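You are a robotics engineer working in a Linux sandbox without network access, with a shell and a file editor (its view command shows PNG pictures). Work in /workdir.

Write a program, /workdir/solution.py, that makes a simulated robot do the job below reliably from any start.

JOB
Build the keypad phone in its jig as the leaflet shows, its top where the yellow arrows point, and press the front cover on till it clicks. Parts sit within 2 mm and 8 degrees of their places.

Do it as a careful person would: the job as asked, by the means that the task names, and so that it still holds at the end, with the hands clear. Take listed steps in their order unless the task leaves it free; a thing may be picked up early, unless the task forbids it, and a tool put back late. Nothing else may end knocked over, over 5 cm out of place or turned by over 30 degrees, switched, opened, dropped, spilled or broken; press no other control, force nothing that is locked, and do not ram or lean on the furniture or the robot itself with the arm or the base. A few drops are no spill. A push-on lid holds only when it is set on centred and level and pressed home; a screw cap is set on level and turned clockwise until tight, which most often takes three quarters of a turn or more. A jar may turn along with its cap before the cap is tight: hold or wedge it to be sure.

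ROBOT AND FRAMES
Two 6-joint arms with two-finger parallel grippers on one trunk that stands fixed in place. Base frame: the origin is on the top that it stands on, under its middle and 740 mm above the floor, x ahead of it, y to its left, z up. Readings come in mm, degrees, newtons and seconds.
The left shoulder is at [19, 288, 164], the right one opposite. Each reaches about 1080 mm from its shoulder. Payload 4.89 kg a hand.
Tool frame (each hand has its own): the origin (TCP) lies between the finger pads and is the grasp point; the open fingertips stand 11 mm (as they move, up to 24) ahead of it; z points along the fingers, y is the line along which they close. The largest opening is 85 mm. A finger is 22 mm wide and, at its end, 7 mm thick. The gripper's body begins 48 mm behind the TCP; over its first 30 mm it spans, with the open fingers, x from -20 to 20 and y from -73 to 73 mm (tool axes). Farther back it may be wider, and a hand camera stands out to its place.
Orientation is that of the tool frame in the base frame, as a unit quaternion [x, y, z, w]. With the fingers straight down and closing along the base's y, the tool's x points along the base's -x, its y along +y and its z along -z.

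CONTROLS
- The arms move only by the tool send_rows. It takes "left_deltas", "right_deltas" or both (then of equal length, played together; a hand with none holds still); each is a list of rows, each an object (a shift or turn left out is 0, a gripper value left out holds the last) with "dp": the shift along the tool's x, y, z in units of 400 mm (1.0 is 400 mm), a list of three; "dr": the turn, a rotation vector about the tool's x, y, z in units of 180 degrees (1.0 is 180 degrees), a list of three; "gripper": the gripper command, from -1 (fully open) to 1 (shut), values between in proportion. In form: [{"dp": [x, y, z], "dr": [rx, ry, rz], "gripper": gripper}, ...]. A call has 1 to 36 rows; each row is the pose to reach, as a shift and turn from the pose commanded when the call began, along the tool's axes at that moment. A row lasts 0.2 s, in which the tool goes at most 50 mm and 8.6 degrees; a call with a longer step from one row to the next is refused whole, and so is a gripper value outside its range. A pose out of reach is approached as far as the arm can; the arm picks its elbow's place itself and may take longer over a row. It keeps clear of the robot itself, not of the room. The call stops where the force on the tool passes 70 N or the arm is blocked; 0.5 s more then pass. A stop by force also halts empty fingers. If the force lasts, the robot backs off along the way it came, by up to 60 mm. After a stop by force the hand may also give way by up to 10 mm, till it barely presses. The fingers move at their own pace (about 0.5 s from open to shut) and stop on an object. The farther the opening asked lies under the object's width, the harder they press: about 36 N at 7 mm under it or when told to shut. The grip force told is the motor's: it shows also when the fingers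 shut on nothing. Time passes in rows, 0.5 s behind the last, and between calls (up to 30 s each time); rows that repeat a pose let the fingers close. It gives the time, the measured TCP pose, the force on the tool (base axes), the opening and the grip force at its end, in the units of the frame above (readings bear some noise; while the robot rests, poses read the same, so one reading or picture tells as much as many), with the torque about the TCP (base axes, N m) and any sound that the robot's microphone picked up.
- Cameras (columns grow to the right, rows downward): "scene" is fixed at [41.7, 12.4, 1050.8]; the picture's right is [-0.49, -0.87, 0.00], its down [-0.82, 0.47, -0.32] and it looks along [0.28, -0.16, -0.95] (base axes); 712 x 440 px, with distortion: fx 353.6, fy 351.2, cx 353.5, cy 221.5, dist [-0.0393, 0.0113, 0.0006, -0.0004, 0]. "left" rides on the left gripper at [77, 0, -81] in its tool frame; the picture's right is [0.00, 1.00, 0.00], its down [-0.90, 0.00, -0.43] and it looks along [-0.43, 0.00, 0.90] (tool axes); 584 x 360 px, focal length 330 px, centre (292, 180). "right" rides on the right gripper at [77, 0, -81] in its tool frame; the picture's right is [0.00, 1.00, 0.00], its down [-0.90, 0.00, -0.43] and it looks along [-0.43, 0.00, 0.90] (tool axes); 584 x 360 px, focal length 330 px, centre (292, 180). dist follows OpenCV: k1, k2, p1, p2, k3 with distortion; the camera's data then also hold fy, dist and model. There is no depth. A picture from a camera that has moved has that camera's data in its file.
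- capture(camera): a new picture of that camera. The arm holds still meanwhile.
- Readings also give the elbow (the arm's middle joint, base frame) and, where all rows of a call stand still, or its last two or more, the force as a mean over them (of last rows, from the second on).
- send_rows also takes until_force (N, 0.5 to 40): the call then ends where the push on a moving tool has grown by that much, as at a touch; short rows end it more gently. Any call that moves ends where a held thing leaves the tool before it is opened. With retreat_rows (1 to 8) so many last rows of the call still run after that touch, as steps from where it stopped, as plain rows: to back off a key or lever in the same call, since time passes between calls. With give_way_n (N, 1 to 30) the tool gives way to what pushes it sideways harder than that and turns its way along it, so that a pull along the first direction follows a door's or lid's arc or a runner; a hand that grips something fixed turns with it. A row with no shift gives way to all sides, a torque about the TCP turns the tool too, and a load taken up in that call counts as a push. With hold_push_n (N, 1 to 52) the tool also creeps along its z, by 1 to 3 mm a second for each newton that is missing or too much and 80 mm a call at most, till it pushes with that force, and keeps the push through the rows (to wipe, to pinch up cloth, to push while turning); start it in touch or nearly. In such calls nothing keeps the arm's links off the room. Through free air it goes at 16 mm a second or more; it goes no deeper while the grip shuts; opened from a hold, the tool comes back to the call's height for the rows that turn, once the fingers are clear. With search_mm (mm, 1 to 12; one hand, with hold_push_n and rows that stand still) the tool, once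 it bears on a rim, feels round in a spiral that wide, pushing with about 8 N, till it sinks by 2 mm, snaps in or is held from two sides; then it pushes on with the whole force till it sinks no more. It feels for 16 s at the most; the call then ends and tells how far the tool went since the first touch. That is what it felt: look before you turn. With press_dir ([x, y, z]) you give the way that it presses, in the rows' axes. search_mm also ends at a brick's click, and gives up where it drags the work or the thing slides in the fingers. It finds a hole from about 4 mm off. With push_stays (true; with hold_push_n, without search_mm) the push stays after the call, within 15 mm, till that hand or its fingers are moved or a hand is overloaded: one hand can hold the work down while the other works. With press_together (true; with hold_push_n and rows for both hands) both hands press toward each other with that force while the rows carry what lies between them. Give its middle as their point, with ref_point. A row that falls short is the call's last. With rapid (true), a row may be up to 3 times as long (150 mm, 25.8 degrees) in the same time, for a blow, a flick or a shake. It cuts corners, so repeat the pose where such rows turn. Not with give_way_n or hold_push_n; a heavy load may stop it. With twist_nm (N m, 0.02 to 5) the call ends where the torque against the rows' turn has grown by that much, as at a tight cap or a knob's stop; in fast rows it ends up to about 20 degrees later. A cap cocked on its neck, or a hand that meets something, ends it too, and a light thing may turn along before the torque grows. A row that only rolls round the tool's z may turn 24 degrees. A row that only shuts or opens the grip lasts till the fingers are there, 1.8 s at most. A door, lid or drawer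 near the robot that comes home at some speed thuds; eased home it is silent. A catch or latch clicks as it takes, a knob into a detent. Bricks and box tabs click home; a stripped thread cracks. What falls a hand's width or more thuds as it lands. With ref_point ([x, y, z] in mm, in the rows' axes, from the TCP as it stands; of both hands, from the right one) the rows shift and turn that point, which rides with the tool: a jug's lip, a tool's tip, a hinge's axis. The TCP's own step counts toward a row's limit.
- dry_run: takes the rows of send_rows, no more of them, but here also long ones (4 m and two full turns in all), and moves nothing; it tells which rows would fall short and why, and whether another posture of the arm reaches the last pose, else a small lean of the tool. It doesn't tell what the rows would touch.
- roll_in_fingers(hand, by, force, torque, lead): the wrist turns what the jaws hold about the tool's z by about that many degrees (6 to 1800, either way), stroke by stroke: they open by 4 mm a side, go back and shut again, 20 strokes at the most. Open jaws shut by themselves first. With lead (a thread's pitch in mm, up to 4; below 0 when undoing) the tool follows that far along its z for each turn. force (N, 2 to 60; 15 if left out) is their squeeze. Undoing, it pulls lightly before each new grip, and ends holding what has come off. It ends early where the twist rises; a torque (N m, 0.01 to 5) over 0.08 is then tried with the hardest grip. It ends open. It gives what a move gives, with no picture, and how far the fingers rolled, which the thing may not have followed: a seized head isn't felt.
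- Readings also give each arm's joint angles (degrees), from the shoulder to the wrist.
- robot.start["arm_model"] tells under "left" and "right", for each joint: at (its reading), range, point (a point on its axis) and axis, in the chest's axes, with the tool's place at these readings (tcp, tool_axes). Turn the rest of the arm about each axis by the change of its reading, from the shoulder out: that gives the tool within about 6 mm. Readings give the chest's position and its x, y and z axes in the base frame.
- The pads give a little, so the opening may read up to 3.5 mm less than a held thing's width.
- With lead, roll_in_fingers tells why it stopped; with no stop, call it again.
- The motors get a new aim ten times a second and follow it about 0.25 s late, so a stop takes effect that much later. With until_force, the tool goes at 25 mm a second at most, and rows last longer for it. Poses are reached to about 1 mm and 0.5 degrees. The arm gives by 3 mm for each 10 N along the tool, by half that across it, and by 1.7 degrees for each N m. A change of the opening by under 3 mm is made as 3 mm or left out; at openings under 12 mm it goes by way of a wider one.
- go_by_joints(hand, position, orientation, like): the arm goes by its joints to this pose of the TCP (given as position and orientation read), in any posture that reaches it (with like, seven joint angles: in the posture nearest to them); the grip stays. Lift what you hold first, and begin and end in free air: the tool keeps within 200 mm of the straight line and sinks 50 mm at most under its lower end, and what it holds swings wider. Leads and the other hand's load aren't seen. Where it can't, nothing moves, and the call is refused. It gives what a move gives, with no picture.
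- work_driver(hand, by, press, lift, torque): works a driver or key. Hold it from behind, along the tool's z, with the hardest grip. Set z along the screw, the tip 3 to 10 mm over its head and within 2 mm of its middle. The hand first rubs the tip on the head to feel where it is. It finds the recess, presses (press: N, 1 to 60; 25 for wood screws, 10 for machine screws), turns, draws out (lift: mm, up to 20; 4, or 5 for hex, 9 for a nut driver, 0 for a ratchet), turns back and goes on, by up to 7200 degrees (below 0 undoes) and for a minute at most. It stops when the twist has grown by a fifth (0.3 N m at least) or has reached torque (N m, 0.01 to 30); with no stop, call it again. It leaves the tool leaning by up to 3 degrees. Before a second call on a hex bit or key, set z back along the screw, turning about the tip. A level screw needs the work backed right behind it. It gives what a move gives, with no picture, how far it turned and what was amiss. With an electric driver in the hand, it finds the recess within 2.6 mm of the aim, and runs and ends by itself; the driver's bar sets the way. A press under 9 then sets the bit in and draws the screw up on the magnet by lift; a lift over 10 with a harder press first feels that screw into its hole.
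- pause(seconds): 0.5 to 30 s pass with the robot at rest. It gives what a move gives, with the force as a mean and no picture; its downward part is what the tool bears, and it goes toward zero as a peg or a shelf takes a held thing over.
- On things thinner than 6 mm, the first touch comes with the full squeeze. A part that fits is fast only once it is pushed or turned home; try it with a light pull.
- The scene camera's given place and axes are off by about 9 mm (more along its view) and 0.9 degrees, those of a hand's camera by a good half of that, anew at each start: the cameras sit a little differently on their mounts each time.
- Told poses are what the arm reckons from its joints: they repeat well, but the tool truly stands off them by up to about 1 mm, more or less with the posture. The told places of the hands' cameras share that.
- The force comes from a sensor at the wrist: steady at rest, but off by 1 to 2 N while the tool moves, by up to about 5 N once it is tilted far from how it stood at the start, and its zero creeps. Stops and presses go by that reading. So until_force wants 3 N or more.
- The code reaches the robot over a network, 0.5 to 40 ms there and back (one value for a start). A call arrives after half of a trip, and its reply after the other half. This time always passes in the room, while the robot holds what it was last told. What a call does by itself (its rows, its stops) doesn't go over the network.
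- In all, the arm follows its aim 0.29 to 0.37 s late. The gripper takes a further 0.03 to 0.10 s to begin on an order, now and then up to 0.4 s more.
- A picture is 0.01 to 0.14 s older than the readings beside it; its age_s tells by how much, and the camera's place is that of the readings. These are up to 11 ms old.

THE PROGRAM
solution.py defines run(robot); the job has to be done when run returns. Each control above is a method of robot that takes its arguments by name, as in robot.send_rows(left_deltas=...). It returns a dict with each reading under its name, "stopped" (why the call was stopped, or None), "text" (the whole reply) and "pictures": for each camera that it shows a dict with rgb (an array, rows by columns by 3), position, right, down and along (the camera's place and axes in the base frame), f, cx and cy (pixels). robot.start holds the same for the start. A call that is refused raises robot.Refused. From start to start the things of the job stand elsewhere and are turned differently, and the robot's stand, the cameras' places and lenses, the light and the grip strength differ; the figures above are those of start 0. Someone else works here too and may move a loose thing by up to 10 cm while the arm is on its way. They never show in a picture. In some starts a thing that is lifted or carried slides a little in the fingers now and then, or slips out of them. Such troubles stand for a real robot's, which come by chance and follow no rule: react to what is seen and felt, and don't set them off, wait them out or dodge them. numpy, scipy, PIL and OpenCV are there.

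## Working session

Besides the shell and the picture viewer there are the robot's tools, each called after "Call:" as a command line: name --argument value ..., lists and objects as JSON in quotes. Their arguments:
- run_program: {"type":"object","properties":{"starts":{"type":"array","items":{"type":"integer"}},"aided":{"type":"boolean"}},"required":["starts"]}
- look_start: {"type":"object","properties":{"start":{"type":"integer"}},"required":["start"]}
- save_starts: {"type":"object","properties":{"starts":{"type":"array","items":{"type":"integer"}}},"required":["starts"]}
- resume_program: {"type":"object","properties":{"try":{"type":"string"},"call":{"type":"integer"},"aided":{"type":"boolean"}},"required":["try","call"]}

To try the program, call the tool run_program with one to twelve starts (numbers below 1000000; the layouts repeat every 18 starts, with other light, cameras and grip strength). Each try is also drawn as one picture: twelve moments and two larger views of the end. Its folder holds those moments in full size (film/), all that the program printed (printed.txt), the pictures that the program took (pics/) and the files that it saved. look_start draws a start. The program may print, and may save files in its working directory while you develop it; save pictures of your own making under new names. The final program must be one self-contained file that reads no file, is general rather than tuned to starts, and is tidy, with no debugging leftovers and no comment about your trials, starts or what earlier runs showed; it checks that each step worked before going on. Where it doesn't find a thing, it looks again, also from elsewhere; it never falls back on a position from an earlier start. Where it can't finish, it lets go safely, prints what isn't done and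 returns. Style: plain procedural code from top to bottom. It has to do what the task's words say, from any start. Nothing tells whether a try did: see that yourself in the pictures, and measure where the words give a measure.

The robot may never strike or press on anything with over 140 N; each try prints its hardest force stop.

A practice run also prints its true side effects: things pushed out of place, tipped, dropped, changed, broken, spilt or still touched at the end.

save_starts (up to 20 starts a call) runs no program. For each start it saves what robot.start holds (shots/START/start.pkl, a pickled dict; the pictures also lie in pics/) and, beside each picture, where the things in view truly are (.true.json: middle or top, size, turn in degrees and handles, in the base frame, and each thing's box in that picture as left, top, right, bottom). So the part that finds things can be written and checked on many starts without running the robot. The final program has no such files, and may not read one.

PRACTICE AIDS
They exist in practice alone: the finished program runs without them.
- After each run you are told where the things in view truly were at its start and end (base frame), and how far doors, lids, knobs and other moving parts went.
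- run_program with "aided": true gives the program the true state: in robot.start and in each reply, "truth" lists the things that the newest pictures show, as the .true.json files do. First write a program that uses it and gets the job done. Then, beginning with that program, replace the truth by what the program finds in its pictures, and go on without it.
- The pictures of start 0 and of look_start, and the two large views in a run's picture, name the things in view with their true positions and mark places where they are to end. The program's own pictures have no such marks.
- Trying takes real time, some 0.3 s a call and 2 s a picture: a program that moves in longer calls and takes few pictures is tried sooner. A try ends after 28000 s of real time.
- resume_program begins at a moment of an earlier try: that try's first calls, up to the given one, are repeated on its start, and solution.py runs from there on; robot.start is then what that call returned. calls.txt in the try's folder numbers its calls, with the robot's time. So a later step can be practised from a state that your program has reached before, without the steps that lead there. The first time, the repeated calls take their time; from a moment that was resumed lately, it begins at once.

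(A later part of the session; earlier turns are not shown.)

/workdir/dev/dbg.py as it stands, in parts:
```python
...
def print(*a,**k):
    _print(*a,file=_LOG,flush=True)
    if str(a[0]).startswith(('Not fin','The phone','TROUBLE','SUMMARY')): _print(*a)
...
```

View /workdir/pics/g1.png

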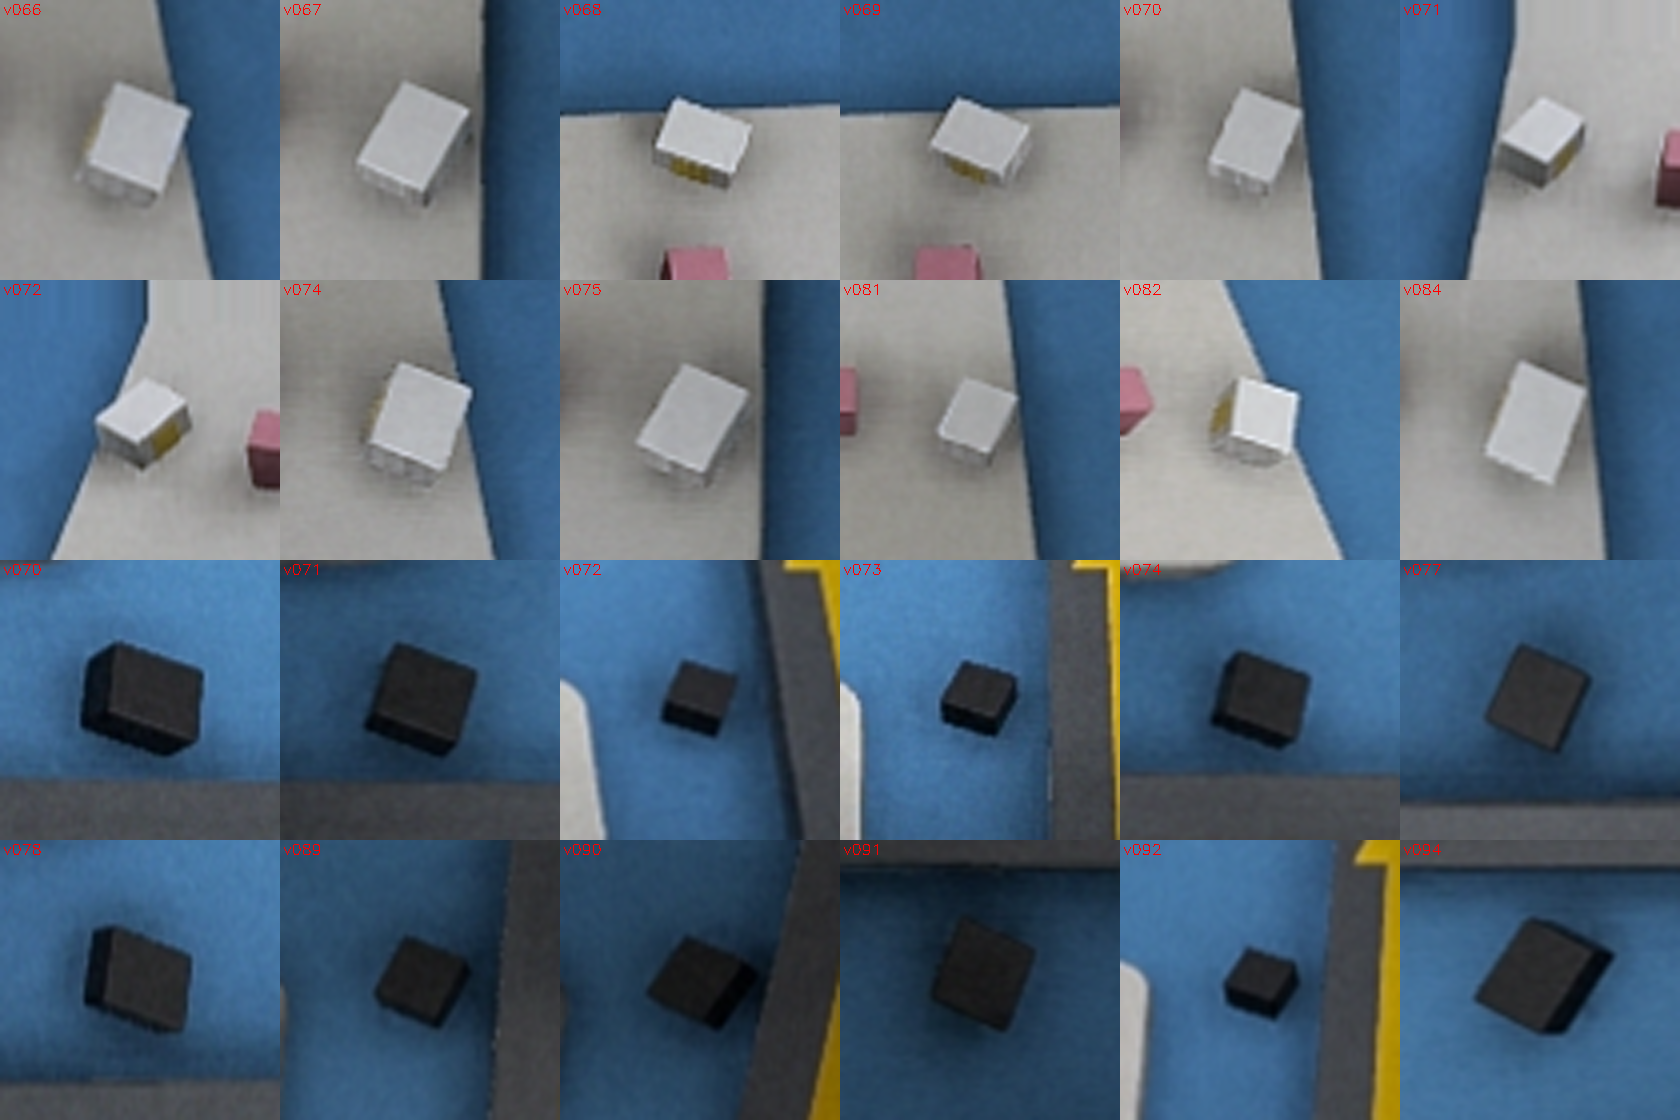

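```bash
cd /workdir; python3 - <<'E'
import glob,re,collections,numpy as np
np.set_printoptions(precision=2,suppress=True,linewidth=200)
for f in sorted(glob.glob('runs/025*/log.txt')):
    L=open(f).read(); out=[]
    for m in re.finditer(r'----------- (.*?)\n(.*?)(?=\[\d+\] -----------|\Z)',L,re.S):
        k=re.findall(r'feel_top '+m[1]+r' (\S+) .*\n.*press_home .* True',m[2])
        if k: out.append(float(k[-1]))
    print(f[9:16],np.array(out))
E
sed -n "/----------- earpiece/,/=== earpiece done/p" runs/025_start7/log.txt | cut -c1-170 | grep -v 'best_fit\|press_home'; sed -n "/----------- loudspeaker/,/=== loudspeaker done/p" runs/025_start27/log.txt | cut -c1-200 | grep -v 'best_fit\|press_home' | head -20
```

```text
start2/ [ 0.05 -0.08  0.07 -0.13]
start23 [-0.05 -0.08 -0.33 -0.43 -0.23 -0.33 -0.23 -0.23 -0.39 -0.2  -0.33 -0.11 -0.21  1.25]
start27 [ 0.05 -0.18 -0.23]
start28 [ 0.35  0.32 -0.13 -0.13 -0.13 -0.13  0.17 -0.23 -0.19 -0.2  -0.33  0.09  0.09  1.55]
start30 [ 0.25  0.32  0.17 -0.03  0.17  0.07  0.17  0.07 -0.19 -0.4  -0.43 -0.11 -0.21  1.25]
start31 [ 0.55  0.32  0.17  0.07  0.17  0.07  0.07  0.37  0.11 -0.2  -0.33  0.09 -0.01  1.55]
start32 [-0.15 -0.18 -0.23 -0.33 -0.33 -0.33 -0.23 -0.23 -0.19 -0.1  -0.43 -0.21 -0.11  1.25]
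start33 [ 0.15 -0.08 -0.03 -0.53 -0.13 -0.23 -0.03 -0.33 -0.39 -0.4  -0.33 -0.11 -0.21  1.55]
start34 [ 0.15  0.12 -0.03 -0.23 -0.03 -0.23 -0.03  0.17 -0.19  0.2  -0.03  0.09  0.19  1.65]
start7/ [ 0.25 -0.18 -0.03  0.17 -0.13 -0.03 -0.03 -0.13 -0.19 -0.1   0.67  0.19 -0.11  1.35]
[541] ----------- earpiece
[544 v113] look_at_support <-0.60 -0.62 29.30 | -0.3 t0.0> 
[550 v114] examine earpiece guess <255.08 -355.55 13.00 | -8.4 t0.0> -> <255.29 -355.91 12.85 | -8.0 t0.0>  TRUE [257.0, -356.0, 15.0] -8 t0 z[13.0, 17.0]
[552 v116] reach_for (0, 0) 
[555 v116] feel_top earpiece 0.01 F [-1.0, -0.2, 0.6] TRUE [257.0, -356.0, 15.0] -8 t0 z[13.0, 17.0] 
      refine: hand-frame shift [0.12 0.12] yaw 0.4 q 0.75
[564 v117] lower err [ 0.62  0.41 -0.46] yaw 0.06 F [-0.3, 0.7, -0.4] 
[565 v116] pick <-4.91 0.00 -24.14 | 0.0 t0.1> opening 14.0 f 22.5  TRUE [257.0, -355.0, 15.0] -8 t2 z[13.0, 17.0]
[569 v119] has_slid False (0.00, 1.00) opening 14.0 at <326.11 -49.88 44.75 | -1.6 t0.2> TRUE [327.0, -50.0, 47.0] -2 t2 z[45.0, 49.0] 
[575 v119] lower err [ 0.04 -0.8   1.77] yaw 0.04 F [-0.7, 0.4, 0.2] 
[580 v119] feel_top earpiece 0.77 F [-0.4, -0.2, 1.8] TRUE [325.0, -51.0, 33.0] 0 t7 z[30.0, 36.0] 
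[587 v119] examine earpiece guess <324.30 -51.26 30.50 | -0.4 t0.0> -> <324.27 -50.89 31.70 | 4.0 t0.0>  TRUE [325.0, -51.0, 33.0] 0 t7 z[31.0, 36.0]
[592 v121] feel_top earpiece 0.97 F [-0.3, 1.0, 0.5] TRUE [326.0, -51.0, 33.0] 0 t7 z[30.0, 36.0] 
[598 v121] feel_top earpiece 0.67 F [0.5, 0.2, 1.0] TRUE [326.0, -52.0, 33.0] -3 t6 z[30.0, 36.0] 
[605 v121] examine earpiece guess <324.30 -51.26 30.50 | -0.4 t0.0> -> <324.52 -51.88 31.89 | 0.6 t0.0>  TRUE [326.0, -52.0, 33.0] -3 t7 z[31.0, 36.0]
[605 v123] note_placed earpiece err [ 0.22 -0.61  1.39  0.    0.    0.97] 
[605 v113] fit_part =========== earpiece done  TRUE [326.0, -52.0, 33.0] -3 t7 z[31.0, 36.0]
[235] ----------- loudspeaker
[238 v50] look_at_support <0.36 0.73 22.00 | -0.0 t0.0> 
[261 v51] examine loudspeaker guess <119.54 319.43 13.00 | 2.7 t0.0> -> <119.48 318.45 13.76 | 2.3 t0.0>  TRUE [120.0, 318.0, 16.0] 3 t0 z[13.0, 18.0]
      ! call 295 {'right hand out of reach, approached as far as the arm can': "row 5 (row 5: the arm would meet the robot's body; short by 6.0 mm and 0.0 "} ([121.9 309.9  67.7]) [[-0.4, 0.3, 0.6]]
[295 v53] reach_for (270, 30) 
      ! call 296 {'right hand out of reach, approached as far as the arm can': "row 1 (row 1: the arm would meet the robot's body; short by 11.0 mm and 0.0"} ([121.6 311.1  65.7]) [[-0.5, 0.7, 0.9]]
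      ! call 297 {'right hand out of reach, approached as far as the arm can': "row 2 (row 2: the arm would meet the robot's body; short by 5.0 mm and 0.0 "} ([121.7 311.   65.6]) [[-0.1, 0.1, 0.8]]
      ! call 298 {'right hand out of reach, approached as far as the arm can': "row 15 (row 15: the arm would meet the robot's body; short by 4.0 mm and 0."} ([121.7 311.4  57.3]) [[-1.0, 0.0, 0.5]]
[298 v53] feel_top loudspeaker None F [-1.0, 0.0, 0.5] TRUE [120.0, 318.0, 16.0] 3 t0 z[13.0, 18.0] 
[298 v53] pick None opening 0.0 f 20.0 
      ! call 303 {'stopped': "stopped in row 23 (right hand): the arm was blocked (arm near the robot's b"} ([139.1 236.8  67.5]) [[0.3, 0.6, 0.7]]
[322 v53] examine loudspeaker guess <119.48 318.45 13.76 | 2.3 t0.0> -> <119.54 318.40 13.95 | 2.7 t0.0>  TRUE [120.0, 318.0, 16.0] 3 t0 z[13.0, 18.0]
      ! call 352 {'right hand out of reach, approached as far as the arm can': "row 5 (row 5: the arm would meet the robot's body; short by 6.0 mm and 0.0 "} ([121.6 310.   67.4]) [[-0.3, -0.4, 0.4]]
[352 v55] reach_for (270, 30) 
      ! call 353 {'right hand out of reach, approached as far as the arm can': "row 1 (row 1: the arm would meet the robot's body; short by 12.0 mm and 0.0"} ([121.2 311.1  66.2]) [[-0.1, -0.6, 0.4]]
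      ! call 354 {'right hand out of reach, approached as far as the arm can': "row 2 (row 2: the arm would meet the robot's body; short by 5.0 mm and 0.0 "} ([121.3 311.   65.1]) [[0.2, -0.5, 0.5]]
[355 v55] feel_top loudspeaker -0.25 F [-0.3, 0.3, 1.2] TRUE [120.0, 318.0, 16.0] 3 t1 z[13.0, 19.0] 
      ! call 357 {'right hand out of reach, approached as far as the arm can': "row 1 (row 1: the arm would meet the robot's body; short by 8.0 mm and 1.0 "} ([121.6 310.7  51.1]) [[-0.6, -0.4, 0.6]]
      refine: hand-frame shift [0.19 0.03] yaw 1.4 q 0.93
      ! call 359 {'right hand out of reach, approached as far as the arm can': "row 1 (row 1: the arm would meet the robot's body; short by 6.0 mm and 1.0 "} ([121.6 310.7  51.1]) [[-0.8, -0.6, 0.3]]
```

```bash
cd /workdir && wc -l src/*.py && cat src/a_head.py src/b_models.py
```

```text
   52 src/a_head.py
  149 src/b_models.py
  219 src/c_see.py
   94 src/d_move.py
  103 src/e_setup.py
  130 src/f_find.py
  183 src/g_handle.py
  129 src/h_job.py
 1059 total
"""Builds the keypad phone in its jig and presses the front cover on.

Lengths are in mm, angles in degrees, poses are 4 x 4 matrices. A part's own frame has
its origin in the middle of its foot, x toward the phone's top, y to the left and z up.
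"""
import cv2
import numpy as np
from scipy.optimize import least_squares
from scipy.spatial.transform import Rotation


# ---------------------------------------------------------------- poses

def frame(x=0.0, y=0.0, z=0.0, yaw=0.0):
    return nudge(np.eye(4), [x, y, z, 0, 0, yaw])


def nudge(pose, step):
    """The pose after a shift and a turn (rotation vector) along its own axes."""
    change = np.eye(4)
    change[:3, :3] = Rotation.from_rotvec(step[3:], degrees=True).as_matrix()
    change[:3, 3] = step[:3]
    return pose @ change


def step_between(a, b):
    """The step that nudges pose a into pose b."""
    change = np.linalg.inv(a) @ b
    return np.r_[change[:3, 3], Rotation.from_matrix(change[:3, :3]).as_rotvec(degrees=True)]


def shifted(pose, x=0.0, y=0.0, z=0.0):
    """The pose moved along the base's axes."""
    return frame(x, y, z) @ pose


def transform(pose, points):
    return np.asarray(points, float) @ pose[:3, :3].T + pose[:3, 3]


def yaw_of(pose):
    return np.degrees(np.arctan2(pose[1, 0], pose[0, 0]))


def tilt_of(pose):
    return np.degrees(np.arccos(min(abs(pose[2, 2]), 1.0)))


def wrap(angle, period=360.0):
    return (angle + period / 2) % period - period / 2


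# ---------------------------------------------------------------- what the things look like

def rect(x, y, length, width, z, colour, corner=0.5):
    """A patch of one colour on a thing; the colour None makes it a window."""
    outline = np.array([[1, 1], [-1, 1], [-1, -1], [1, -1]]) * [length / 2, width / 2] + [x, y]
    return outline, z, colour, corner


def disc(x, y, diameter, z, colour):
    angles = np.radians(np.arange(0, 360, 22.5))
    return np.c_[np.cos(angles), np.sin(angles)] * diameter * 0.51 + [x, y], z, colour, 0.0


def arrow(y, z, colour):
    half = np.array([[19.6, 9.3], [19.6, 3.2], [-45.3, 3.2]])
    return np.vstack([[[48.3, 0]], half, half[::-1] * [1, -1]]) + [0, y], z, colour, 1.2


def log_colour(rgb):
    return np.log(np.asarray(rgb, np.float32) + 15)


def make_model(patches, outlined=True, glossy=False, solids=()):
    """Paints the patches over each other and samples their edges and their colours.

    An edge's normal points away from its inner colour. Its contrast is zero where it
    borders on whatever lies behind the thing. On a glossy thing only hues count.
    Solids are boxes, given by two corners, that may hide edges.
    """
    low, high = patches[0][0].min(0), patches[0][0].max(0)
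    origin, scale = low - 3, 10
    colours = list(dict.fromkeys([None] + [patch[2] for patch in patches]))
    painting = np.zeros(((high - low + 6) * scale).astype(int)[::-1], np.uint8)
    heights = np.zeros(painting.shape, np.float32)
    for outline, z, colour, _ in patches:
        corners = [np.round((outline - origin) * scale).astype(np.int32)]
        cv2.fillPoly(painting, corners, colours.index(colour))
        cv2.fillPoly(heights, corners, z)

    edges = []
    for outline, z, colour, corner in patches if outlined else patches[1:]:
        for a, b in zip(outline, np.roll(outline, -1, 0)):
            along = (b - a) / np.linalg.norm(b - a)
            length = np.linalg.norm(b - a) - 2 * corner
            count = max(1, round(1.3 * np.sqrt(length)))
            for t in corner + (np.arange(count) + 0.5) / count * length:
                point, normal = a + t * along, np.array([along[1], -along[0]])
                cells = np.round((point + np.outer([-0.4, 0.4], normal) - origin) * scale).astype(int)
                inner, outer = painting[cells[:, 1], cells[:, 0]].tolist()
                if colours[inner] != colour:
                    continue
                if not inner:
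                    inner, outer, normal = outer, inner, -normal
                contrast = log_colour(colours[outer or inner]) - log_colour(colours[inner])
                contrast -= glossy * contrast.mean()
                if colour and not outer:
                    point = point - BEVEL * normal
                if not outer or np.linalg.norm(contrast) > 0.2:
                    edges.append([*point, z, *normal, 0, *contrast, inner * 16 + outer if outer else 0])
    edges = np.array(edges)
    kinds, counts = np.unique(edges[:, 9], return_inverse=True, return_counts=True)[1:]

    spots = []
    for index, colour in enumerate(colours):
        depth = cv2.distanceTransform(((painting == index) & (heights > 0)).astype(np.uint8), cv2.DIST_L2, 5)
        if depth.any():
            rows, columns = np.nonzero(depth >= min(0.7 * depth.max(), (1.2 if colour else 4) * scale))
            chosen = np.linspace(0, len(rows) - 1, 24 if index < 2 else 9).astype(int)
            rows, columns = rows[chosen], columns[chosen]
            places = np.c_[np.c_[columns, rows] / scale + origin, heights[rows, columns]]
            spots.append({"colour": log_colour(colour or colours[1]), "window": not colour, "places": places})

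    face = cv2.erode((painting > 0).astype(np.uint8), np.ones((19, 19), np.uint8))
    pitch = 4 if face.shape[1] < 300 else 8
    rows, columns = np.array(np.nonzero(face[::pitch, ::pitch])) * pitch
    return {"points": edges[:, :3], "normals": edges[:, 3:6], "contrast": edges[:, 6:9].astype(np.float32),
            "kinds": kinds, "weights": 1 / (counts[kinds] * len(counts)), "spots": spots,
            "face": np.c_[np.c_[columns, rows] / scale + origin, heights[rows, columns]],
            "size": high - low, "level": float(np.median(edges[:, 2])), "glossy": glossy, "solids": list(solids)}


BLACK, WHITE, GOLD, TEAL = (32, 33, 35), (224, 228, 234), (228, 192, 105), (56, 142, 152)
GREEN, ORANGE, PALE, GREY = (55, 133, 76), (205, 104, 34), (190, 192, 197), (120, 122, 126)
YELLOW, BRASS = (215, 170, 25), (165, 138, 75)
BLOCK_TOP, BEVEL = 22.0, 0.2

JIG = make_model([rect(0, 0, 180, 113, 8.0, (80, 80, 83)), arrow(44, 8.2, YELLOW), arrow(-44, 8.2, YELLOW)]
                 + [disc(x, y, 7.3, 8.4, PALE) for x in (-82, 82) for y in (-49, 49)],
                 outlined=False, solids=[np.array([[-68, -31, 0], [68, 31, BLOCK_TOP + 2]])])
MODELS = {
    "rear shell": make_model([
        rect(0, 0, 126, 54, 3.5, TEAL, 9), rect(-14, 0, 30, 20.5, 1.6, PALE), disc(28, 10, 11.2, 1.6, BLACK),
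        rect(30, -13, 5.6, 5.6, 1.6, BLACK), rect(53, 8, 5.6, 7.4, 1.6, PALE), rect(51, -9, 8.2, 4.6, 1.6, GREEN),
        rect(-54, 10, 5.6, 6.8, 1.6, PALE), rect(-52, -12, 4.4, 9.3, 1.6, ORANGE)]),
    "battery": make_model([
        rect(0, 0, 50, 34, 5, PALE, 2), rect(22.85, 0, 4.3, 34, 5, BLACK),
        rect(22.8, -6.7, 2.7, 2.2, 5, GOLD), rect(22.8, -10.7, 2.7, 2.2, 5, GOLD)]),
    "loudspeaker": make_model([disc(0, 0, 18, 5, BLACK), disc(0, 0, 10.3, 5, GREY), disc(0, 0, 4.75, 5, BLACK)]),
    "camera": make_model([rect(0, 0, 10, 10, 5, BLACK, 1), disc(0, 0, 7.8, 5, (181, 156, 99)), disc(0, 0, 5.25, 5, (49, 54, 74))]),
    "torch": make_model([
        rect(0, 0, 9, 12, 5, WHITE, 1), rect(-2.3, 2, 2.5, 1.8, 5, GOLD), rect(-2.3, -2, 2.5, 1.8, 5, GOLD),
        rect(3.8, 0, 1.4, 5.6, 5, (219, 198, 83))]),
    "headphone socket": make_model([rect(0, 0, 14, 8, 5, GREEN, 1), rect(-4.2, 2, 2.7, 2, 5, GOLD), rect(-4.2, -2, 2.7, 2, 5, GOLD)]),
    "charging socket": make_model([
        rect(0, 0, 9, 11, 5, (135, 137, 140), 1), rect(2.8, 2.05, 2.7, 2, 5, BRASS), rect(2.8, -2.05, 2.7, 2, 5, BRASS)], glossy=True),
    "motor": make_model([rect(0, 0, 7, 15, 5, ORANGE, 1), rect(0, 0, 3.8, 6, 5, GREY)]),
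    "main board": make_model([rect(0, 0, 120, 49, 1.2, (50, 100, 75), 7)] + [
        disc(x, y, 5, 1.2, (248, 225, 140)) for x in (-10.5, -26.5, -34.5, -42.5, -50.5) for y in (-11.7, 0, 11.7)]),
    "display": make_model([
        rect(0, 0, 46, 38, 3.6, WHITE), rect(3, 0, 37.6, 35.5, 3.6, (35, 42, 65), 1.5),
        rect(-19.6, 0, 4.4, 19.7, 3.6, (200, 120, 60))], outlined=False),
    "earpiece": make_model([rect(0, 0, 7, 14, 3.6, PALE, 2), rect(0, 0, 3.4, 9.7, 3.6, BLACK, 1)]),
    "call key strip": make_model([
        rect(0, 0, 9, 34.4, 6.3, (70, 72, 76)), rect(0, 11.7, 9, 11, 6.3, (50, 160, 75)), rect(0, -11.7, 9, 11, 6.3, (205, 50, 45))]),
    "keypad": make_model(
        [rect(0, 0, 30.6, 34.4, 6.3, (45, 45, 48), 1), rect(-10.9, 11.7, 2.5, 2.5, 6.3, PALE)]
        + [rect(x, y, 4.6, 3.4, 6.3, PALE, 1) for x in (-12, -4, 4, 12) for y in (-11.7, 0, 11.7) if (x, y) != (-12, 11.7)]),
    "front cover": make_model([
        rect(0, 0, 126, 54, 10.3, TEAL, 9), rect(54, 0, 1.6, 11.7, 10.3, (32, 68, 73)), rect(26.1, 0, 35.6, 33.6, 10.3, None, 1),
        rect(-10.6, 0, 12, 36.8, 10.3, None, 1), rect(-38.5, 0, 34, 37, 10.3, None, 1)]),
}


def part(rests_on, seat, height, grip_yaw, depth, grip_at=(0, 0), feel_at=(0, 0), alike=360, proud=0.0):
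    """Where a part goes and how it is held: the jaws close along its y (grip_yaw 0) or its x (90), depth
    below its top; grip_at and feel_at keep the fingers off the shell's pins. It looks the same turned by
    alike, and stands proud by so much till it is pressed home."""
    return {"rests_on": rests_on, "seat": frame(*seat), "height": height, "grip_yaw": grip_yaw,
            "depth": depth, "grip_at": grip_at, "feel_at": feel_at, "alike": alike, "proud": proud}


# In the leaflet's order.
PARTS = {
    "rear shell": part("jig", (0, 0, BLOCK_TOP), 4.6, 0, 5.5),
    "battery": part("rear shell", (-14, 0, 1.6), 5, 90, 3.7),
    "loudspeaker": part("rear shell", (28, 10, 1.6), 5, 0, 3.7, alike=1),
    "camera": part("rear shell", (30, -13, 1.6), 5, 90, 3.7, alike=90),
    "torch": part("rear shell", (53, 8, 1.6), 5, 90, 3.7, (0, -3), (0, -5.5)),
    "headphone socket": part("rear shell", (51, -9, 1.6), 5, 90, 3.7, (0, -2), (0, 6.5)),
    "charging socket": part("rear shell", (-54, 10, 1.6), 5, 90, 3.7),
    "motor": part("rear shell", (-52, -12, 1.6), 5, 90, 3.7, alike=180),
    "main board": part("rear shell", (0, 0, 7.3), 2.8, 0, 4.6),
    "display": part("main board", (23, 0, 1.2), 3.6, 0, 3.4),
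    "earpiece": part("main board", (54, 0, 1.2), 3.6, 0, 3.4, (4.5, 0), alike=180),
    "call key strip": part("main board", (-10.5, 0, 1.2), 6.3, 0, 3.5, (-2, 0)),
    "keypad": part("main board", (-38.5, 0, 1.2), 6.3, 0, 3.5, (-5, 0)),
    "front cover": part("rear shell", (0, 0, 3.5), 10.3, 0, 6.0, proud=1.7),
}
```

```bash
cd /workdir && cat src/c_see.py
```

```text
# ---------------------------------------------------------------- seeing

# A hand's pose is its tool frame turned upright: z back along the fingers, x away from the camera.
UPRIGHT_TOOL = np.diag([-1.0, 1.0, -1.0, 1.0])
TOLD_MOUNT = UPRIGHT_TOOL @ nudge(frame(76.9, 0.1, -81.4, 90), [0, 0, 0, -25.45, 0, 0])
FLAT, LEVEL, FREE = [9, 9, 0, 0, 0, 9], [9, 9, 9, 0, 0, 9], [9, 9, 9, 3, 3, 9]
mounts = {}


def tip_length(opening):
    """How far the fingertips stand ahead of the TCP; they swing on an arc."""
    return np.sqrt(57.0 ** 2 - (opening / 2 - 5.5) ** 2) - 32.6


def make_view(hand, picture, position, opening):
    """A picture with the hand's pose and a mask of the pixels that the fingers leave free.
    The fingers are grey, which gives the white balance."""
    pose = frame(*position)
    axes = np.array([picture["right"], picture["down"], picture["along"]]).T
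    pose[:3, :3] = Rotation.from_matrix(axes @ TOLD_MOUNT[:3, :3].T).as_matrix()
    view = {"hand": hand, "pose": pose, "f": picture["f"], "centre": np.array([picture["cx"], picture["cy"]]) - 0.5}
    fingers = np.zeros(picture["rgb"].shape[:2], np.uint8)
    tip, gap = tip_length(opening), opening / 2
    section = [(gap, -tip), (gap + 7, -tip), (gap + 15, 20 - tip), (gap + 15, 50 - tip), (gap, 50 - tip)]
    for side in (-1, 1):
        pixels = project(view, transform(pose, [(x, side * y, z) for x in (-11, 11) for y, z in section]))
        cv2.fillConvexPoly(fingers, cv2.convexHull(np.round(pixels).astype(np.int32)), 1)
    view["free"] = cv2.erode(1 - fingers, np.ones((5, 5), np.uint8), borderValue=0)
    logs = log_colour(cv2.blur(picture["rgb"], (5, 5)))
    hues = logs - logs.mean(2, keepdims=True)
    cast = np.median(hues[cv2.erode(fingers, np.ones((25, 25), np.uint8), borderValue=0) > 0], axis=0)
    cast = np.median(hues[np.linalg.norm(hues - cast, axis=2) < 0.1], axis=0)
    view["rgb"] = (picture["rgb"].astype(np.float32) + 15) * np.exp(-cast) - 14
    return view


def camera_of(view):
    return view["pose"] @ mounts.get(view["hand"], TOLD_MOUNT)


def project(view, points):
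    camera = camera_of(view)
    local = (points - camera[:3, 3]) @ camera[:3, :3]
    return local[..., :2] / np.maximum(local[..., 2:], 1.0) * view["f"] + view["centre"]


def sample(image, pixels, mode=cv2.INTER_LINEAR):
    return cv2.remap(image, np.asarray(pixels, np.float32), None, mode)


def footprint(view, z):
    """Where the picture's corners lie on the level z."""
    camera = camera_of(view)
    corners = np.array([[1, 1], [1, -1], [-1, -1], [-1, 1]]) * view["centre"] / view["f"]
    rays = np.c_[corners, np.ones(4)] @ camera[:3, :3].T
    return (camera[:3, 3] + rays * (z - camera[2, 3]) / np.minimum(rays[:, 2:], -0.4))[:, :2]


def likeness(logs, spot, gain=-0.1, leeway=0.6):
    """How well log colours match a model's spot: strict about hue, lenient about saturation and brightness."""
    difference = logs - spot["colour"]
    brightness = difference @ np.full(3, 1 / 3, np.float32)
    tint = spot["colour"] - spot["colour"].mean()
    saturation = np.linalg.norm(tint) + 1e-6
    paler = (difference @ (tint / saturation)) ** 2
    hue = np.einsum("...k,...k", difference, difference) - 3 * brightness ** 2 - paler
    match = np.exp(-0.5 * (hue / (0.1 + 0.06 * saturation) ** 2 + paler / (0.1 + 0.4 * saturation) ** 2
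                           + ((brightness - gain) / leeway) ** 2))
    return 1 - match if spot["window"] else match


def search(view, model, foot, centre=None, radius=0.0, yaws=None, count=1):
    """The best level poses of a model in a view, found on a plan of the view at the model's height."""
    z, extent = foot + model["level"], np.linalg.norm(model["size"]) / 2
    cell = float(np.clip(extent / 35, 0.6, 1.5))
    corners = footprint(view, z)
    low, high = corners.min(0), corners.max(0)
    if centre is not None:
        low, high = np.maximum(low, centre[:2] - radius), np.minimum(high, centre[:2] + radius)
    if (high - low).min() < 2 * cell:
        return []
    if yaws is None:
        yaws = np.linspace(0, 360, max(24, round(2.2 * extent / cell)), endpoint=False)
    pad = int(extent / cell) + 2
    nx, ny = ((high - low) / cell).astype(int)
    xs, ys = (low[i] + cell * np.arange(-pad, n + pad) for i, n in enumerate((nx, ny)))
    pixels = project(view, np.dstack([*np.meshgrid(xs, ys), np.full((len(ys), len(xs)), z)]))
    blur = 0.35 * cell * view["f"] / (camera_of(view)[2, 3] - z)
    logs = log_colour(sample(cv2.GaussianBlur(view["rgb"], (0, 0), blur), pixels))
    box = np.ones((3, 3), np.uint8)
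    hidden = cv2.erode(sample(view["free"], pixels, cv2.INTER_NEAREST), box) == 0
    gx, gy = (cv2.Sobel(logs, cv2.CV_32F, d, 1 - d, scale=0.25) for d in (1, 0))
    xx, xy, yy = (np.einsum("ijk,ijk->ij", a, b) for a, b in ((gx, gx), (gx, gy), (gy, gy)))

    answers = {}
    for kind in range(model["kinds"].max() + 1):
        contrast = model["contrast"][model["kinds"] == kind][0]
        size = np.linalg.norm(contrast)
        power = np.maximum(xx + yy, max(0.3 * size, 0.12) ** 2)
        if size:
            ax, ay = (g @ (contrast / size) / np.sqrt(power) for g in (gx, gy))
        for way in range(16):
            c, s = float(np.cos(way * np.pi / 8)), float(np.sin(way * np.pi / 8))
            answer = np.maximum(c * ax + s * ay, 0) if size else (c * c * xx + 2 * c * s * xy + s * s * yy) / power
            answers[kind, way] = cv2.dilate(np.where(hidden, np.float32(0.3), answer * answer), box)
    colours = [np.where(hidden, 0.3, likeness(logs, spot)).astype(np.float32) for spot in model["spots"]]

    best, best_yaw = np.zeros((ny, nx), np.float32), np.zeros((ny, nx), np.float32)
    for yaw in yaws:
        turn = frame(yaw=yaw)
        ways = np.round((np.degrees(np.arctan2(*model["normals"][:, 1::-1].T)) + yaw) / 22.5).astype(int) % 16
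        terms = [(answers[kind, way], 0.5 * weight) for kind, way, weight in zip(model["kinds"], ways, model["weights"])]
        for image, spot in zip(colours, model["spots"]):
            terms += [(image, 0.5 / len(colours) / len(spot["places"]))] * len(spot["places"])
        places = np.vstack([model["points"]] + [spot["places"] for spot in model["spots"]])
        score = np.zeros((ny, nx), np.float32)
        for (image, weight), (i, j) in zip(terms, np.round(transform(turn, places)[:, :2] / cell).astype(int) + pad):
            cv2.scaleAdd(image[j:j + ny, i:i + nx], weight, score, dst=score)
        best_yaw[score > best] = yaw
        best = np.maximum(best, score)

    poses = []
    for _ in range(count):
        j, i = np.unravel_index(best.argmax(), best.shape)
        if best[j, i] > 0.4:
            poses.append(frame(low[0] + i * cell, low[1] + j * cell, foot, best_yaw[j, i]))
        cv2.circle(best, (int(i), int(j)), int(model["size"].min() / cell), 0, -1)
    return poses


def in_sight(view, model, pose, points):
    """Which of the model's points are in the picture and hidden by neither the fingers nor its solids."""
    seen = sample(view["free"], project(view, transform(pose, points))[None], cv2.INTER_NEAREST)[0] > 0
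    eye = transform(np.linalg.inv(pose), camera_of(view)[:3, 3])
    for corners in model["solids"]:
        crossings = (corners[:, None] - points) / (eye - points + 1e-9)
        seen &= np.maximum(crossings.min(0).max(1), 0) >= crossings.max(0).min(1)
    return seen


def find_edges(view, model, pose, reach):
    """Looks for each of the model's edges within reach (pixels) across its expected place."""
    points, normals = transform(pose, model["points"]), model["normals"] @ pose[:3, :3].T
    size = np.linalg.norm(model["contrast"], axis=1)
    to_eye = camera_of(view)[:3, 3] - points
    wall_shows = (normals * to_eye).sum(1) > 0.06 * to_eye[:, 2]
    seen = in_sight(view, model, pose, model["points"]) & ~(wall_shows & (size == 0))
    pixels = project(view, points)
    along = project(view, points + 0.2 * np.cross(pose[:3, 2], normals)) - pixels
    along /= np.linalg.norm(along, axis=1, keepdims=True) + 1e-9
    across = along[:, ::-1] * [-1, 1]
    offsets = np.arange(-reach - 1.5, reach + 1.6, 0.5)
    lines = pixels[:, None] + across[:, None] * offsets[:, None]
    profile = sum(sample(view["rgb"], lines + k * along[:, None], cv2.INTER_CUBIC) for k in (-0.7, 0, 0.7)).clip(0) / 3
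    if model["glossy"]:
        profile[size > 0] *= 128 / (profile[size > 0].mean(2, keepdims=True) + 1)
    rise = profile[:, 4:] - profile[:, :-4]
    jump = log_colour(profile[:, 4:]) - log_colour(profile[:, :-4])
    strength = np.linalg.norm(jump, axis=2)
    expected = model["contrast"] / np.maximum(size, 1e-6)[:, None]
    agreement = np.where(size[:, None] > 0, (jump * expected[:, None]).sum(2) / (strength + 1e-6), 1.0)
    slope = np.linalg.norm(rise, axis=2) * (agreement > 0.5)
    offsets = offsets[2:-2]
    left, middle, right = slope[:, :-2], slope[:, 1:-1], slope[:, 2:]
    peaks = (middle >= left) & (middle > right) & (strength[:, 1:-1] > np.maximum(0.15 * size, 0.07)[:, None])
    merit = peaks * np.sqrt(middle) * np.exp(-(offsets[1:-1] / (reach + 0.5)) ** 2)
    rows, best = np.arange(len(points)), merit.argmax(1)
    left, middle, right = left[rows, best], middle[rows, best], right[rows, best]
    offset = offsets[best + 1] + 0.25 * (left - right) / np.minimum(left - 2 * middle + right, -1e-6)
    found = seen & (merit[rows, best] > 0)
    return {"seen": seen, "found": found, "offset": offset, "points": model["points"][found],
            "pixels": (pixels + across * offset[:, None])[found], "across": across[found]}


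def edge_misfit(views, edges, pose):
    return np.concatenate([((project(view, transform(pose, e["points"])) - e["pixels"]) * e["across"]).sum(1)
                           for view, e in zip(views, edges)])


def refine(views, model, pose, freedom=FLAT, reaches=(4, 2.5, 1.5)):
    """Fits the pose to the edges in the views; freedom is the leeway along and about its axes."""
    freedom = np.array(freedom, float)
    for reach in reaches:
        edges = [find_edges(view, model, pose, reach) for view in views]
        solution = least_squares(lambda x: np.r_[edge_misfit(views, edges, nudge(pose, x * freedom)), x],
                                 np.zeros(6), loss="cauchy", f_scale=reach / 3, max_nfev=12, xtol=1e-3, ftol=1e-3)
        pose = nudge(pose, solution.x * freedom)
    return pose


def quality(view, model, pose):
    """From 0 to 1: how well the view bears out the model's edges and colours at this pose."""
    edges = find_edges(view, model, pose, 1.5)
    weights = model["weights"] * edges["seen"]
    hits = edges["found"] * np.exp(-(edges["offset"] / 1.3) ** 4)
    seen = []
    for spot in model["spots"]:
        places = spot["places"][in_sight(view, model, pose, spot["places"])]
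        if len(places):
            seen.append((spot, log_colour(sample(view["rgb"], project(view, transform(pose, places))[None]))))
    gains = [np.median(logs - spot["colour"]) for spot, logs in seen if not spot["window"]]
    if len(gains) < 2:
        return 0.0
    gain = np.clip(np.mean(gains), -0.5, 0.3)
    matches = [likeness(logs, spot, gain, 0.4).mean() for spot, logs in seen]
    return float(weights @ hits / max(weights.sum(), 0.4) * np.sqrt(np.mean(matches) * min(matches) ** 0.5))


def sightings(view, model, foot, centre=None, radius=0.0, yaws=None, count=2):
    """The places in a view that look like the model, as (quality, pose), the best first."""
    hits, size = [], model["size"].max()
    freedom, reaches = (FREE, (7, 5, 3, 1.5)) if size > 100 else (LEVEL if size > 30 else FLAT, (4, 2.5, 1.5))
    for pose in search(view, model, foot, centre, radius, yaws, count):
        turns = (0, 180) if yaws is None else (0,)
        poses = [refine([view], model, pose @ frame(yaw=turn), freedom, reaches) for turn in turns]
        hits.append(max(((quality(view, model, pose), pose) for pose in poses), key=lambda hit: hit[0]))
    return sorted(hits, key=lambda hit: -hit[0])
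```

```bash
cd /workdir && cat src/d_move.py src/e_setup.py
```

```text
# ---------------------------------------------------------------- moving

SIDE = {"left": 1, "right": -1}
readings, sounds = {}, []


class Trouble(Exception):
    """A step of the job could not be done."""


def hand_pose(hand):
    pose = frame(*readings[hand + "_position"])
    pose[:3, :3] = Rotation.from_quat(readings[hand + "_orientation"]).as_matrix()
    return pose @ UPRIGHT_TOOL


def arm_base(hand):
    return np.array(readings["arm_model"][hand]["point"][0][:2]) + np.array(readings["chest position"][:2])


def wrist_angle(hand, pose):
    """The arm's heading at this pose, and the hand's yaw measured from it."""
    out = pose[:2, 3] - arm_base(hand)
    heading = np.degrees(np.arctan2(out[1], out[0]) + SIDE[hand] * np.arcsin(133 / max(np.linalg.norm(out), 150)))
    return heading, wrap(yaw_of(pose) - heading)


def line(hand, start, goal, pace=45.0):
    """Poses one row apart from start to goal, turning the way round that the wrist allows."""
    turn = sum(wrist_angle(hand, goal)) - sum(wrist_angle(hand, start))
    rest = step_between(frame(yaw=turn) @ start, goal) * [0, 0, 0, 1, 1, 1]
    shift = goal[:3, 3] - start[:3, 3]
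    count = int(max(np.linalg.norm(shift) / pace, (abs(turn) + np.linalg.norm(rest)) / 8)) + 1
    poses = []
    for t in np.arange(1, count + 1) / count:
        poses.append(nudge(frame(yaw=turn * t) @ start, rest * t))
        poses[-1][:3, 3] = start[:3, 3] + shift * t
    return poses


def rows_for(hand, poses, opening=None):
    start = hand_pose(hand)
    steps = np.array([step_between(start, pose) for pose in poses]) * [-1, 1, -1, -1, 1, -1]
    for before, step in zip(steps, steps[1:]):
        if np.linalg.norm(step[3:] - before[3:]) > 180:
            step[3:] *= 1 - 360 / np.linalg.norm(step[3:])
    grip = {} if opening is None else {"gripper": float(np.clip(1 - opening / 42.5, -1, 1))}
    return [{"dp": (step[:3] / 400).tolist(), "dr": (step[3:] / 180).tolist(), **grip} for step in steps]


def send(robot, hand, poses, opening, **options):
    reply = robot.send_rows(**{hand + "_deltas": rows_for(hand, poses, opening)}, **options)
    sounds.append(str(reply.get("heard")))
    readings.update(reply)


def move(robot, hand, *goals, pace=45.0, opening=None, hold=0, **options):
    """Moves through the goals in straight lines. Returns False if the move was stopped."""
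    poses = [hand_pose(hand)]
    for goal in goals:
        poses += line(hand, poses[-1], goal, pace)
    poses = poses[1:] + [poses[-1]] * hold
    while poses:
        turns = np.cumsum(np.abs(wrap(np.diff([yaw_of(pose) for pose in [hand_pose(hand)] + poses]))))
        count = min(int((turns < 170).sum()), 36)
        send(robot, hand, poses[:count], opening, **options)
        poses = poses[count:]
        if readings["stopped"] or (poses and np.linalg.norm(poses[0][:3, 3] - hand_pose(hand)[:3, 3]) > 49):
            return False
    return True


def reachable(robot, hand, *goals):
    """Whether the arm can go through the goals without meeting its limits or the robot itself."""
    poses = [hand_pose(hand)]
    for goal in goals:
        poses += line(hand, poses[-1], goal)[::-6][::-1]
    return not any("short" in key for key in robot.dry_run(**{hand + "_deltas": rows_for(hand, poses[1:])}))


def raised(hand, swing=0.0):
    """The arm's pose high over its base, swung toward the other arm by so many degrees."""
    return frame(*arm_base(hand), 680, -SIDE[hand] * swing) @ frame(305, -SIDE[hand] * 133)


def at_height(pose, z):
    return shifted(pose, z=z - pose[2, 3])


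def take_view(robot, hand):
    picture = robot.capture(camera=hand)["pictures"][hand]
    return make_view(hand, picture, readings[hand + "_position"], readings[hand + "_opening"])


# ---------------------------------------------------------------- getting ready

jig_poses = {}
working = {"hand": None}


def use_hand(robot, hand):
    """Brings this hand over the work and swings the other arm out of its way, high over the table."""
    other = "left" if hand == "right" else "right"
    if working["hand"] == hand:
        return
    arc = np.arange(0, 76, 15)
    if working["hand"] is None:
        done = all(move(robot, arm, at_height(hand_pose(arm), 430), raised(arm)) for arm in SIDE)
    else:
        done = (move(robot, other, at_height(hand_pose(other), 130), over_middle(other), raised(other))
                and move(robot, hand, *[raised(hand, swing) for swing in arc[::-1]]))
    if not (done and move(robot, other, *[raised(other, swing) for swing in arc])
            and move(robot, hand, over_middle(hand), opening=85)):
        raise Trouble("the arms could not change places")
    working["hand"] = hand


def over_middle(hand):
    return frame(300, SIDE[hand] * 60, 330)


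def near_leaflet(pose, opening):
    """Whether the hand at this pose reaches into the space behind the jig, where the leaflet leans."""
    tip = opening / 2 + 7, -tip_length(opening)
    outline = (11, *tip), (-11, *tip), (20, 73, 48), (-20, 73, 48), (-100, 25, 70)
    corners = transform(pose, [(x, side * y, z) for side in (-1, 1) for x, y, z in outline])
    return any((corners[:, 0] - 0.45 * corners[:, 2] > jig[0, 3] + 110).any() for jig in jig_poses.values())


def go_over(robot, hand, goal, opening):
    """Brings the hand over the goal, if the goal is in reach. Where space is tight, it turns nearer the table's middle."""
    start, above = (at_height(pose, max(pose[2, 3], 68)) for pose in (hand_pose(hand), goal))
    inward = -100 * np.sign(goal[1, 3])
    for way in ([start, above], [start, shifted(start, 40, inward), shifted(above, 40, inward), above]):
        if reachable(robot, hand, *way, goal):
            return move(robot, hand, *way, opening=opening, hold=2)
    return False


def look_from(robot, hand, pose):
    """A view from this pose, or None if the arm can't get there."""
    return take_view(robot, hand) if not near_leaflet(pose, 85) and go_over(robot, hand, pose, 85) else None


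def find_jig(robot, hand):
    for x, y in ((200, -60), (320, -60), (330, 40), (250, -220)):
        view = look_from(robot, hand, frame(x, y, 240))
        for score, pose in sightings(view, JIG, 0) if view else []:
            if score > 0.45:
                return frame(*pose[:2, 3], 0, yaw_of(pose))
    raise Trouble("the jig was not found")


def calibrate(robot, hand, jig):
    """Finds how the camera sits on the hand, and the jig's pose, from views of the jig and a touch on its block."""
    views, edges = [], []
    for turn in (0, 90, 180):
        for ahead, aside, z in ((20, -25, 140), (35, 20, 75), (-35, -15, 75)):
            view = look_from(robot, hand, jig @ frame(yaw=-SIDE[hand] * turn) @ frame(ahead, aside, z))
            hits = sightings(view, JIG, 0, jig[:3, 3], 35, yaw_of(jig) + np.arange(-3, 4, 1.5), 1) if view else []
            if hits:
                views.append(view)
                edges.append(find_edges(view, JIG, hits[0][1], 1.5))
    if len(views) < 5:
        raise Trouble("the jig could not be seen from enough sides")

    def apply(x):
        mounts[hand] = shifted(nudge(TOLD_MOUNT, [0, 0, 0, *x[2:5]]), x[0], x[1])
        return nudge(jig, x[5:] * [1, 1, 1, 0.1, 0.1, 1])

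    x = np.zeros(11)
    for reach in (2.5, 1.5, 1.5):
        x = least_squares(lambda x: np.r_[edge_misfit(views, edges, apply(x)), 0.03 * x], x, loss="soft_l1", f_scale=0.3).x
        edges = [find_edges(view, JIG, apply(x), reach) for view in views]
    jig = apply(x)
    if np.median([quality(view, JIG, jig) for view in views]) < 0.4:
        raise Trouble("the views of the jig do not agree")

    opening = 30
    expected = frame(*jig[:2, 3], jig[2, 3] + BLOCK_TOP + tip_length(opening), yaw_of(jig))
    move(robot, hand, at_height(expected, 80), shifted(expected, z=14), opening=opening, hold=1)
    if move(robot, hand, shifted(expected, z=-14), pace=1.0, until_force=4):
        raise Trouble("the jig's block was not felt")
    error = hand_pose(hand)[2, 3] - expected[2, 3]
    mounts[hand] = shifted(mounts[hand], z=error)
    jig_poses[hand] = frame(*jig[:2, 3], jig[2, 3] + error, yaw_of(jig))
    move(robot, hand, at_height(expected, 80))


def survey(robot, hand, side):
    """Overlapping views of the table on one side (1: left, -1: right) of the jig."""
    jig = jig_poses[hand]
    spots = ((25, 130), (-105, 130), (-95, 230), (30, 230), (30, 330), (-70, 320))
    views = [look_from(robot, hand, frame(jig[0, 3] + x, jig[1, 3] + side * y, 105, side * 90)) for x, y in spots]
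    return [view for view in views if view]
```

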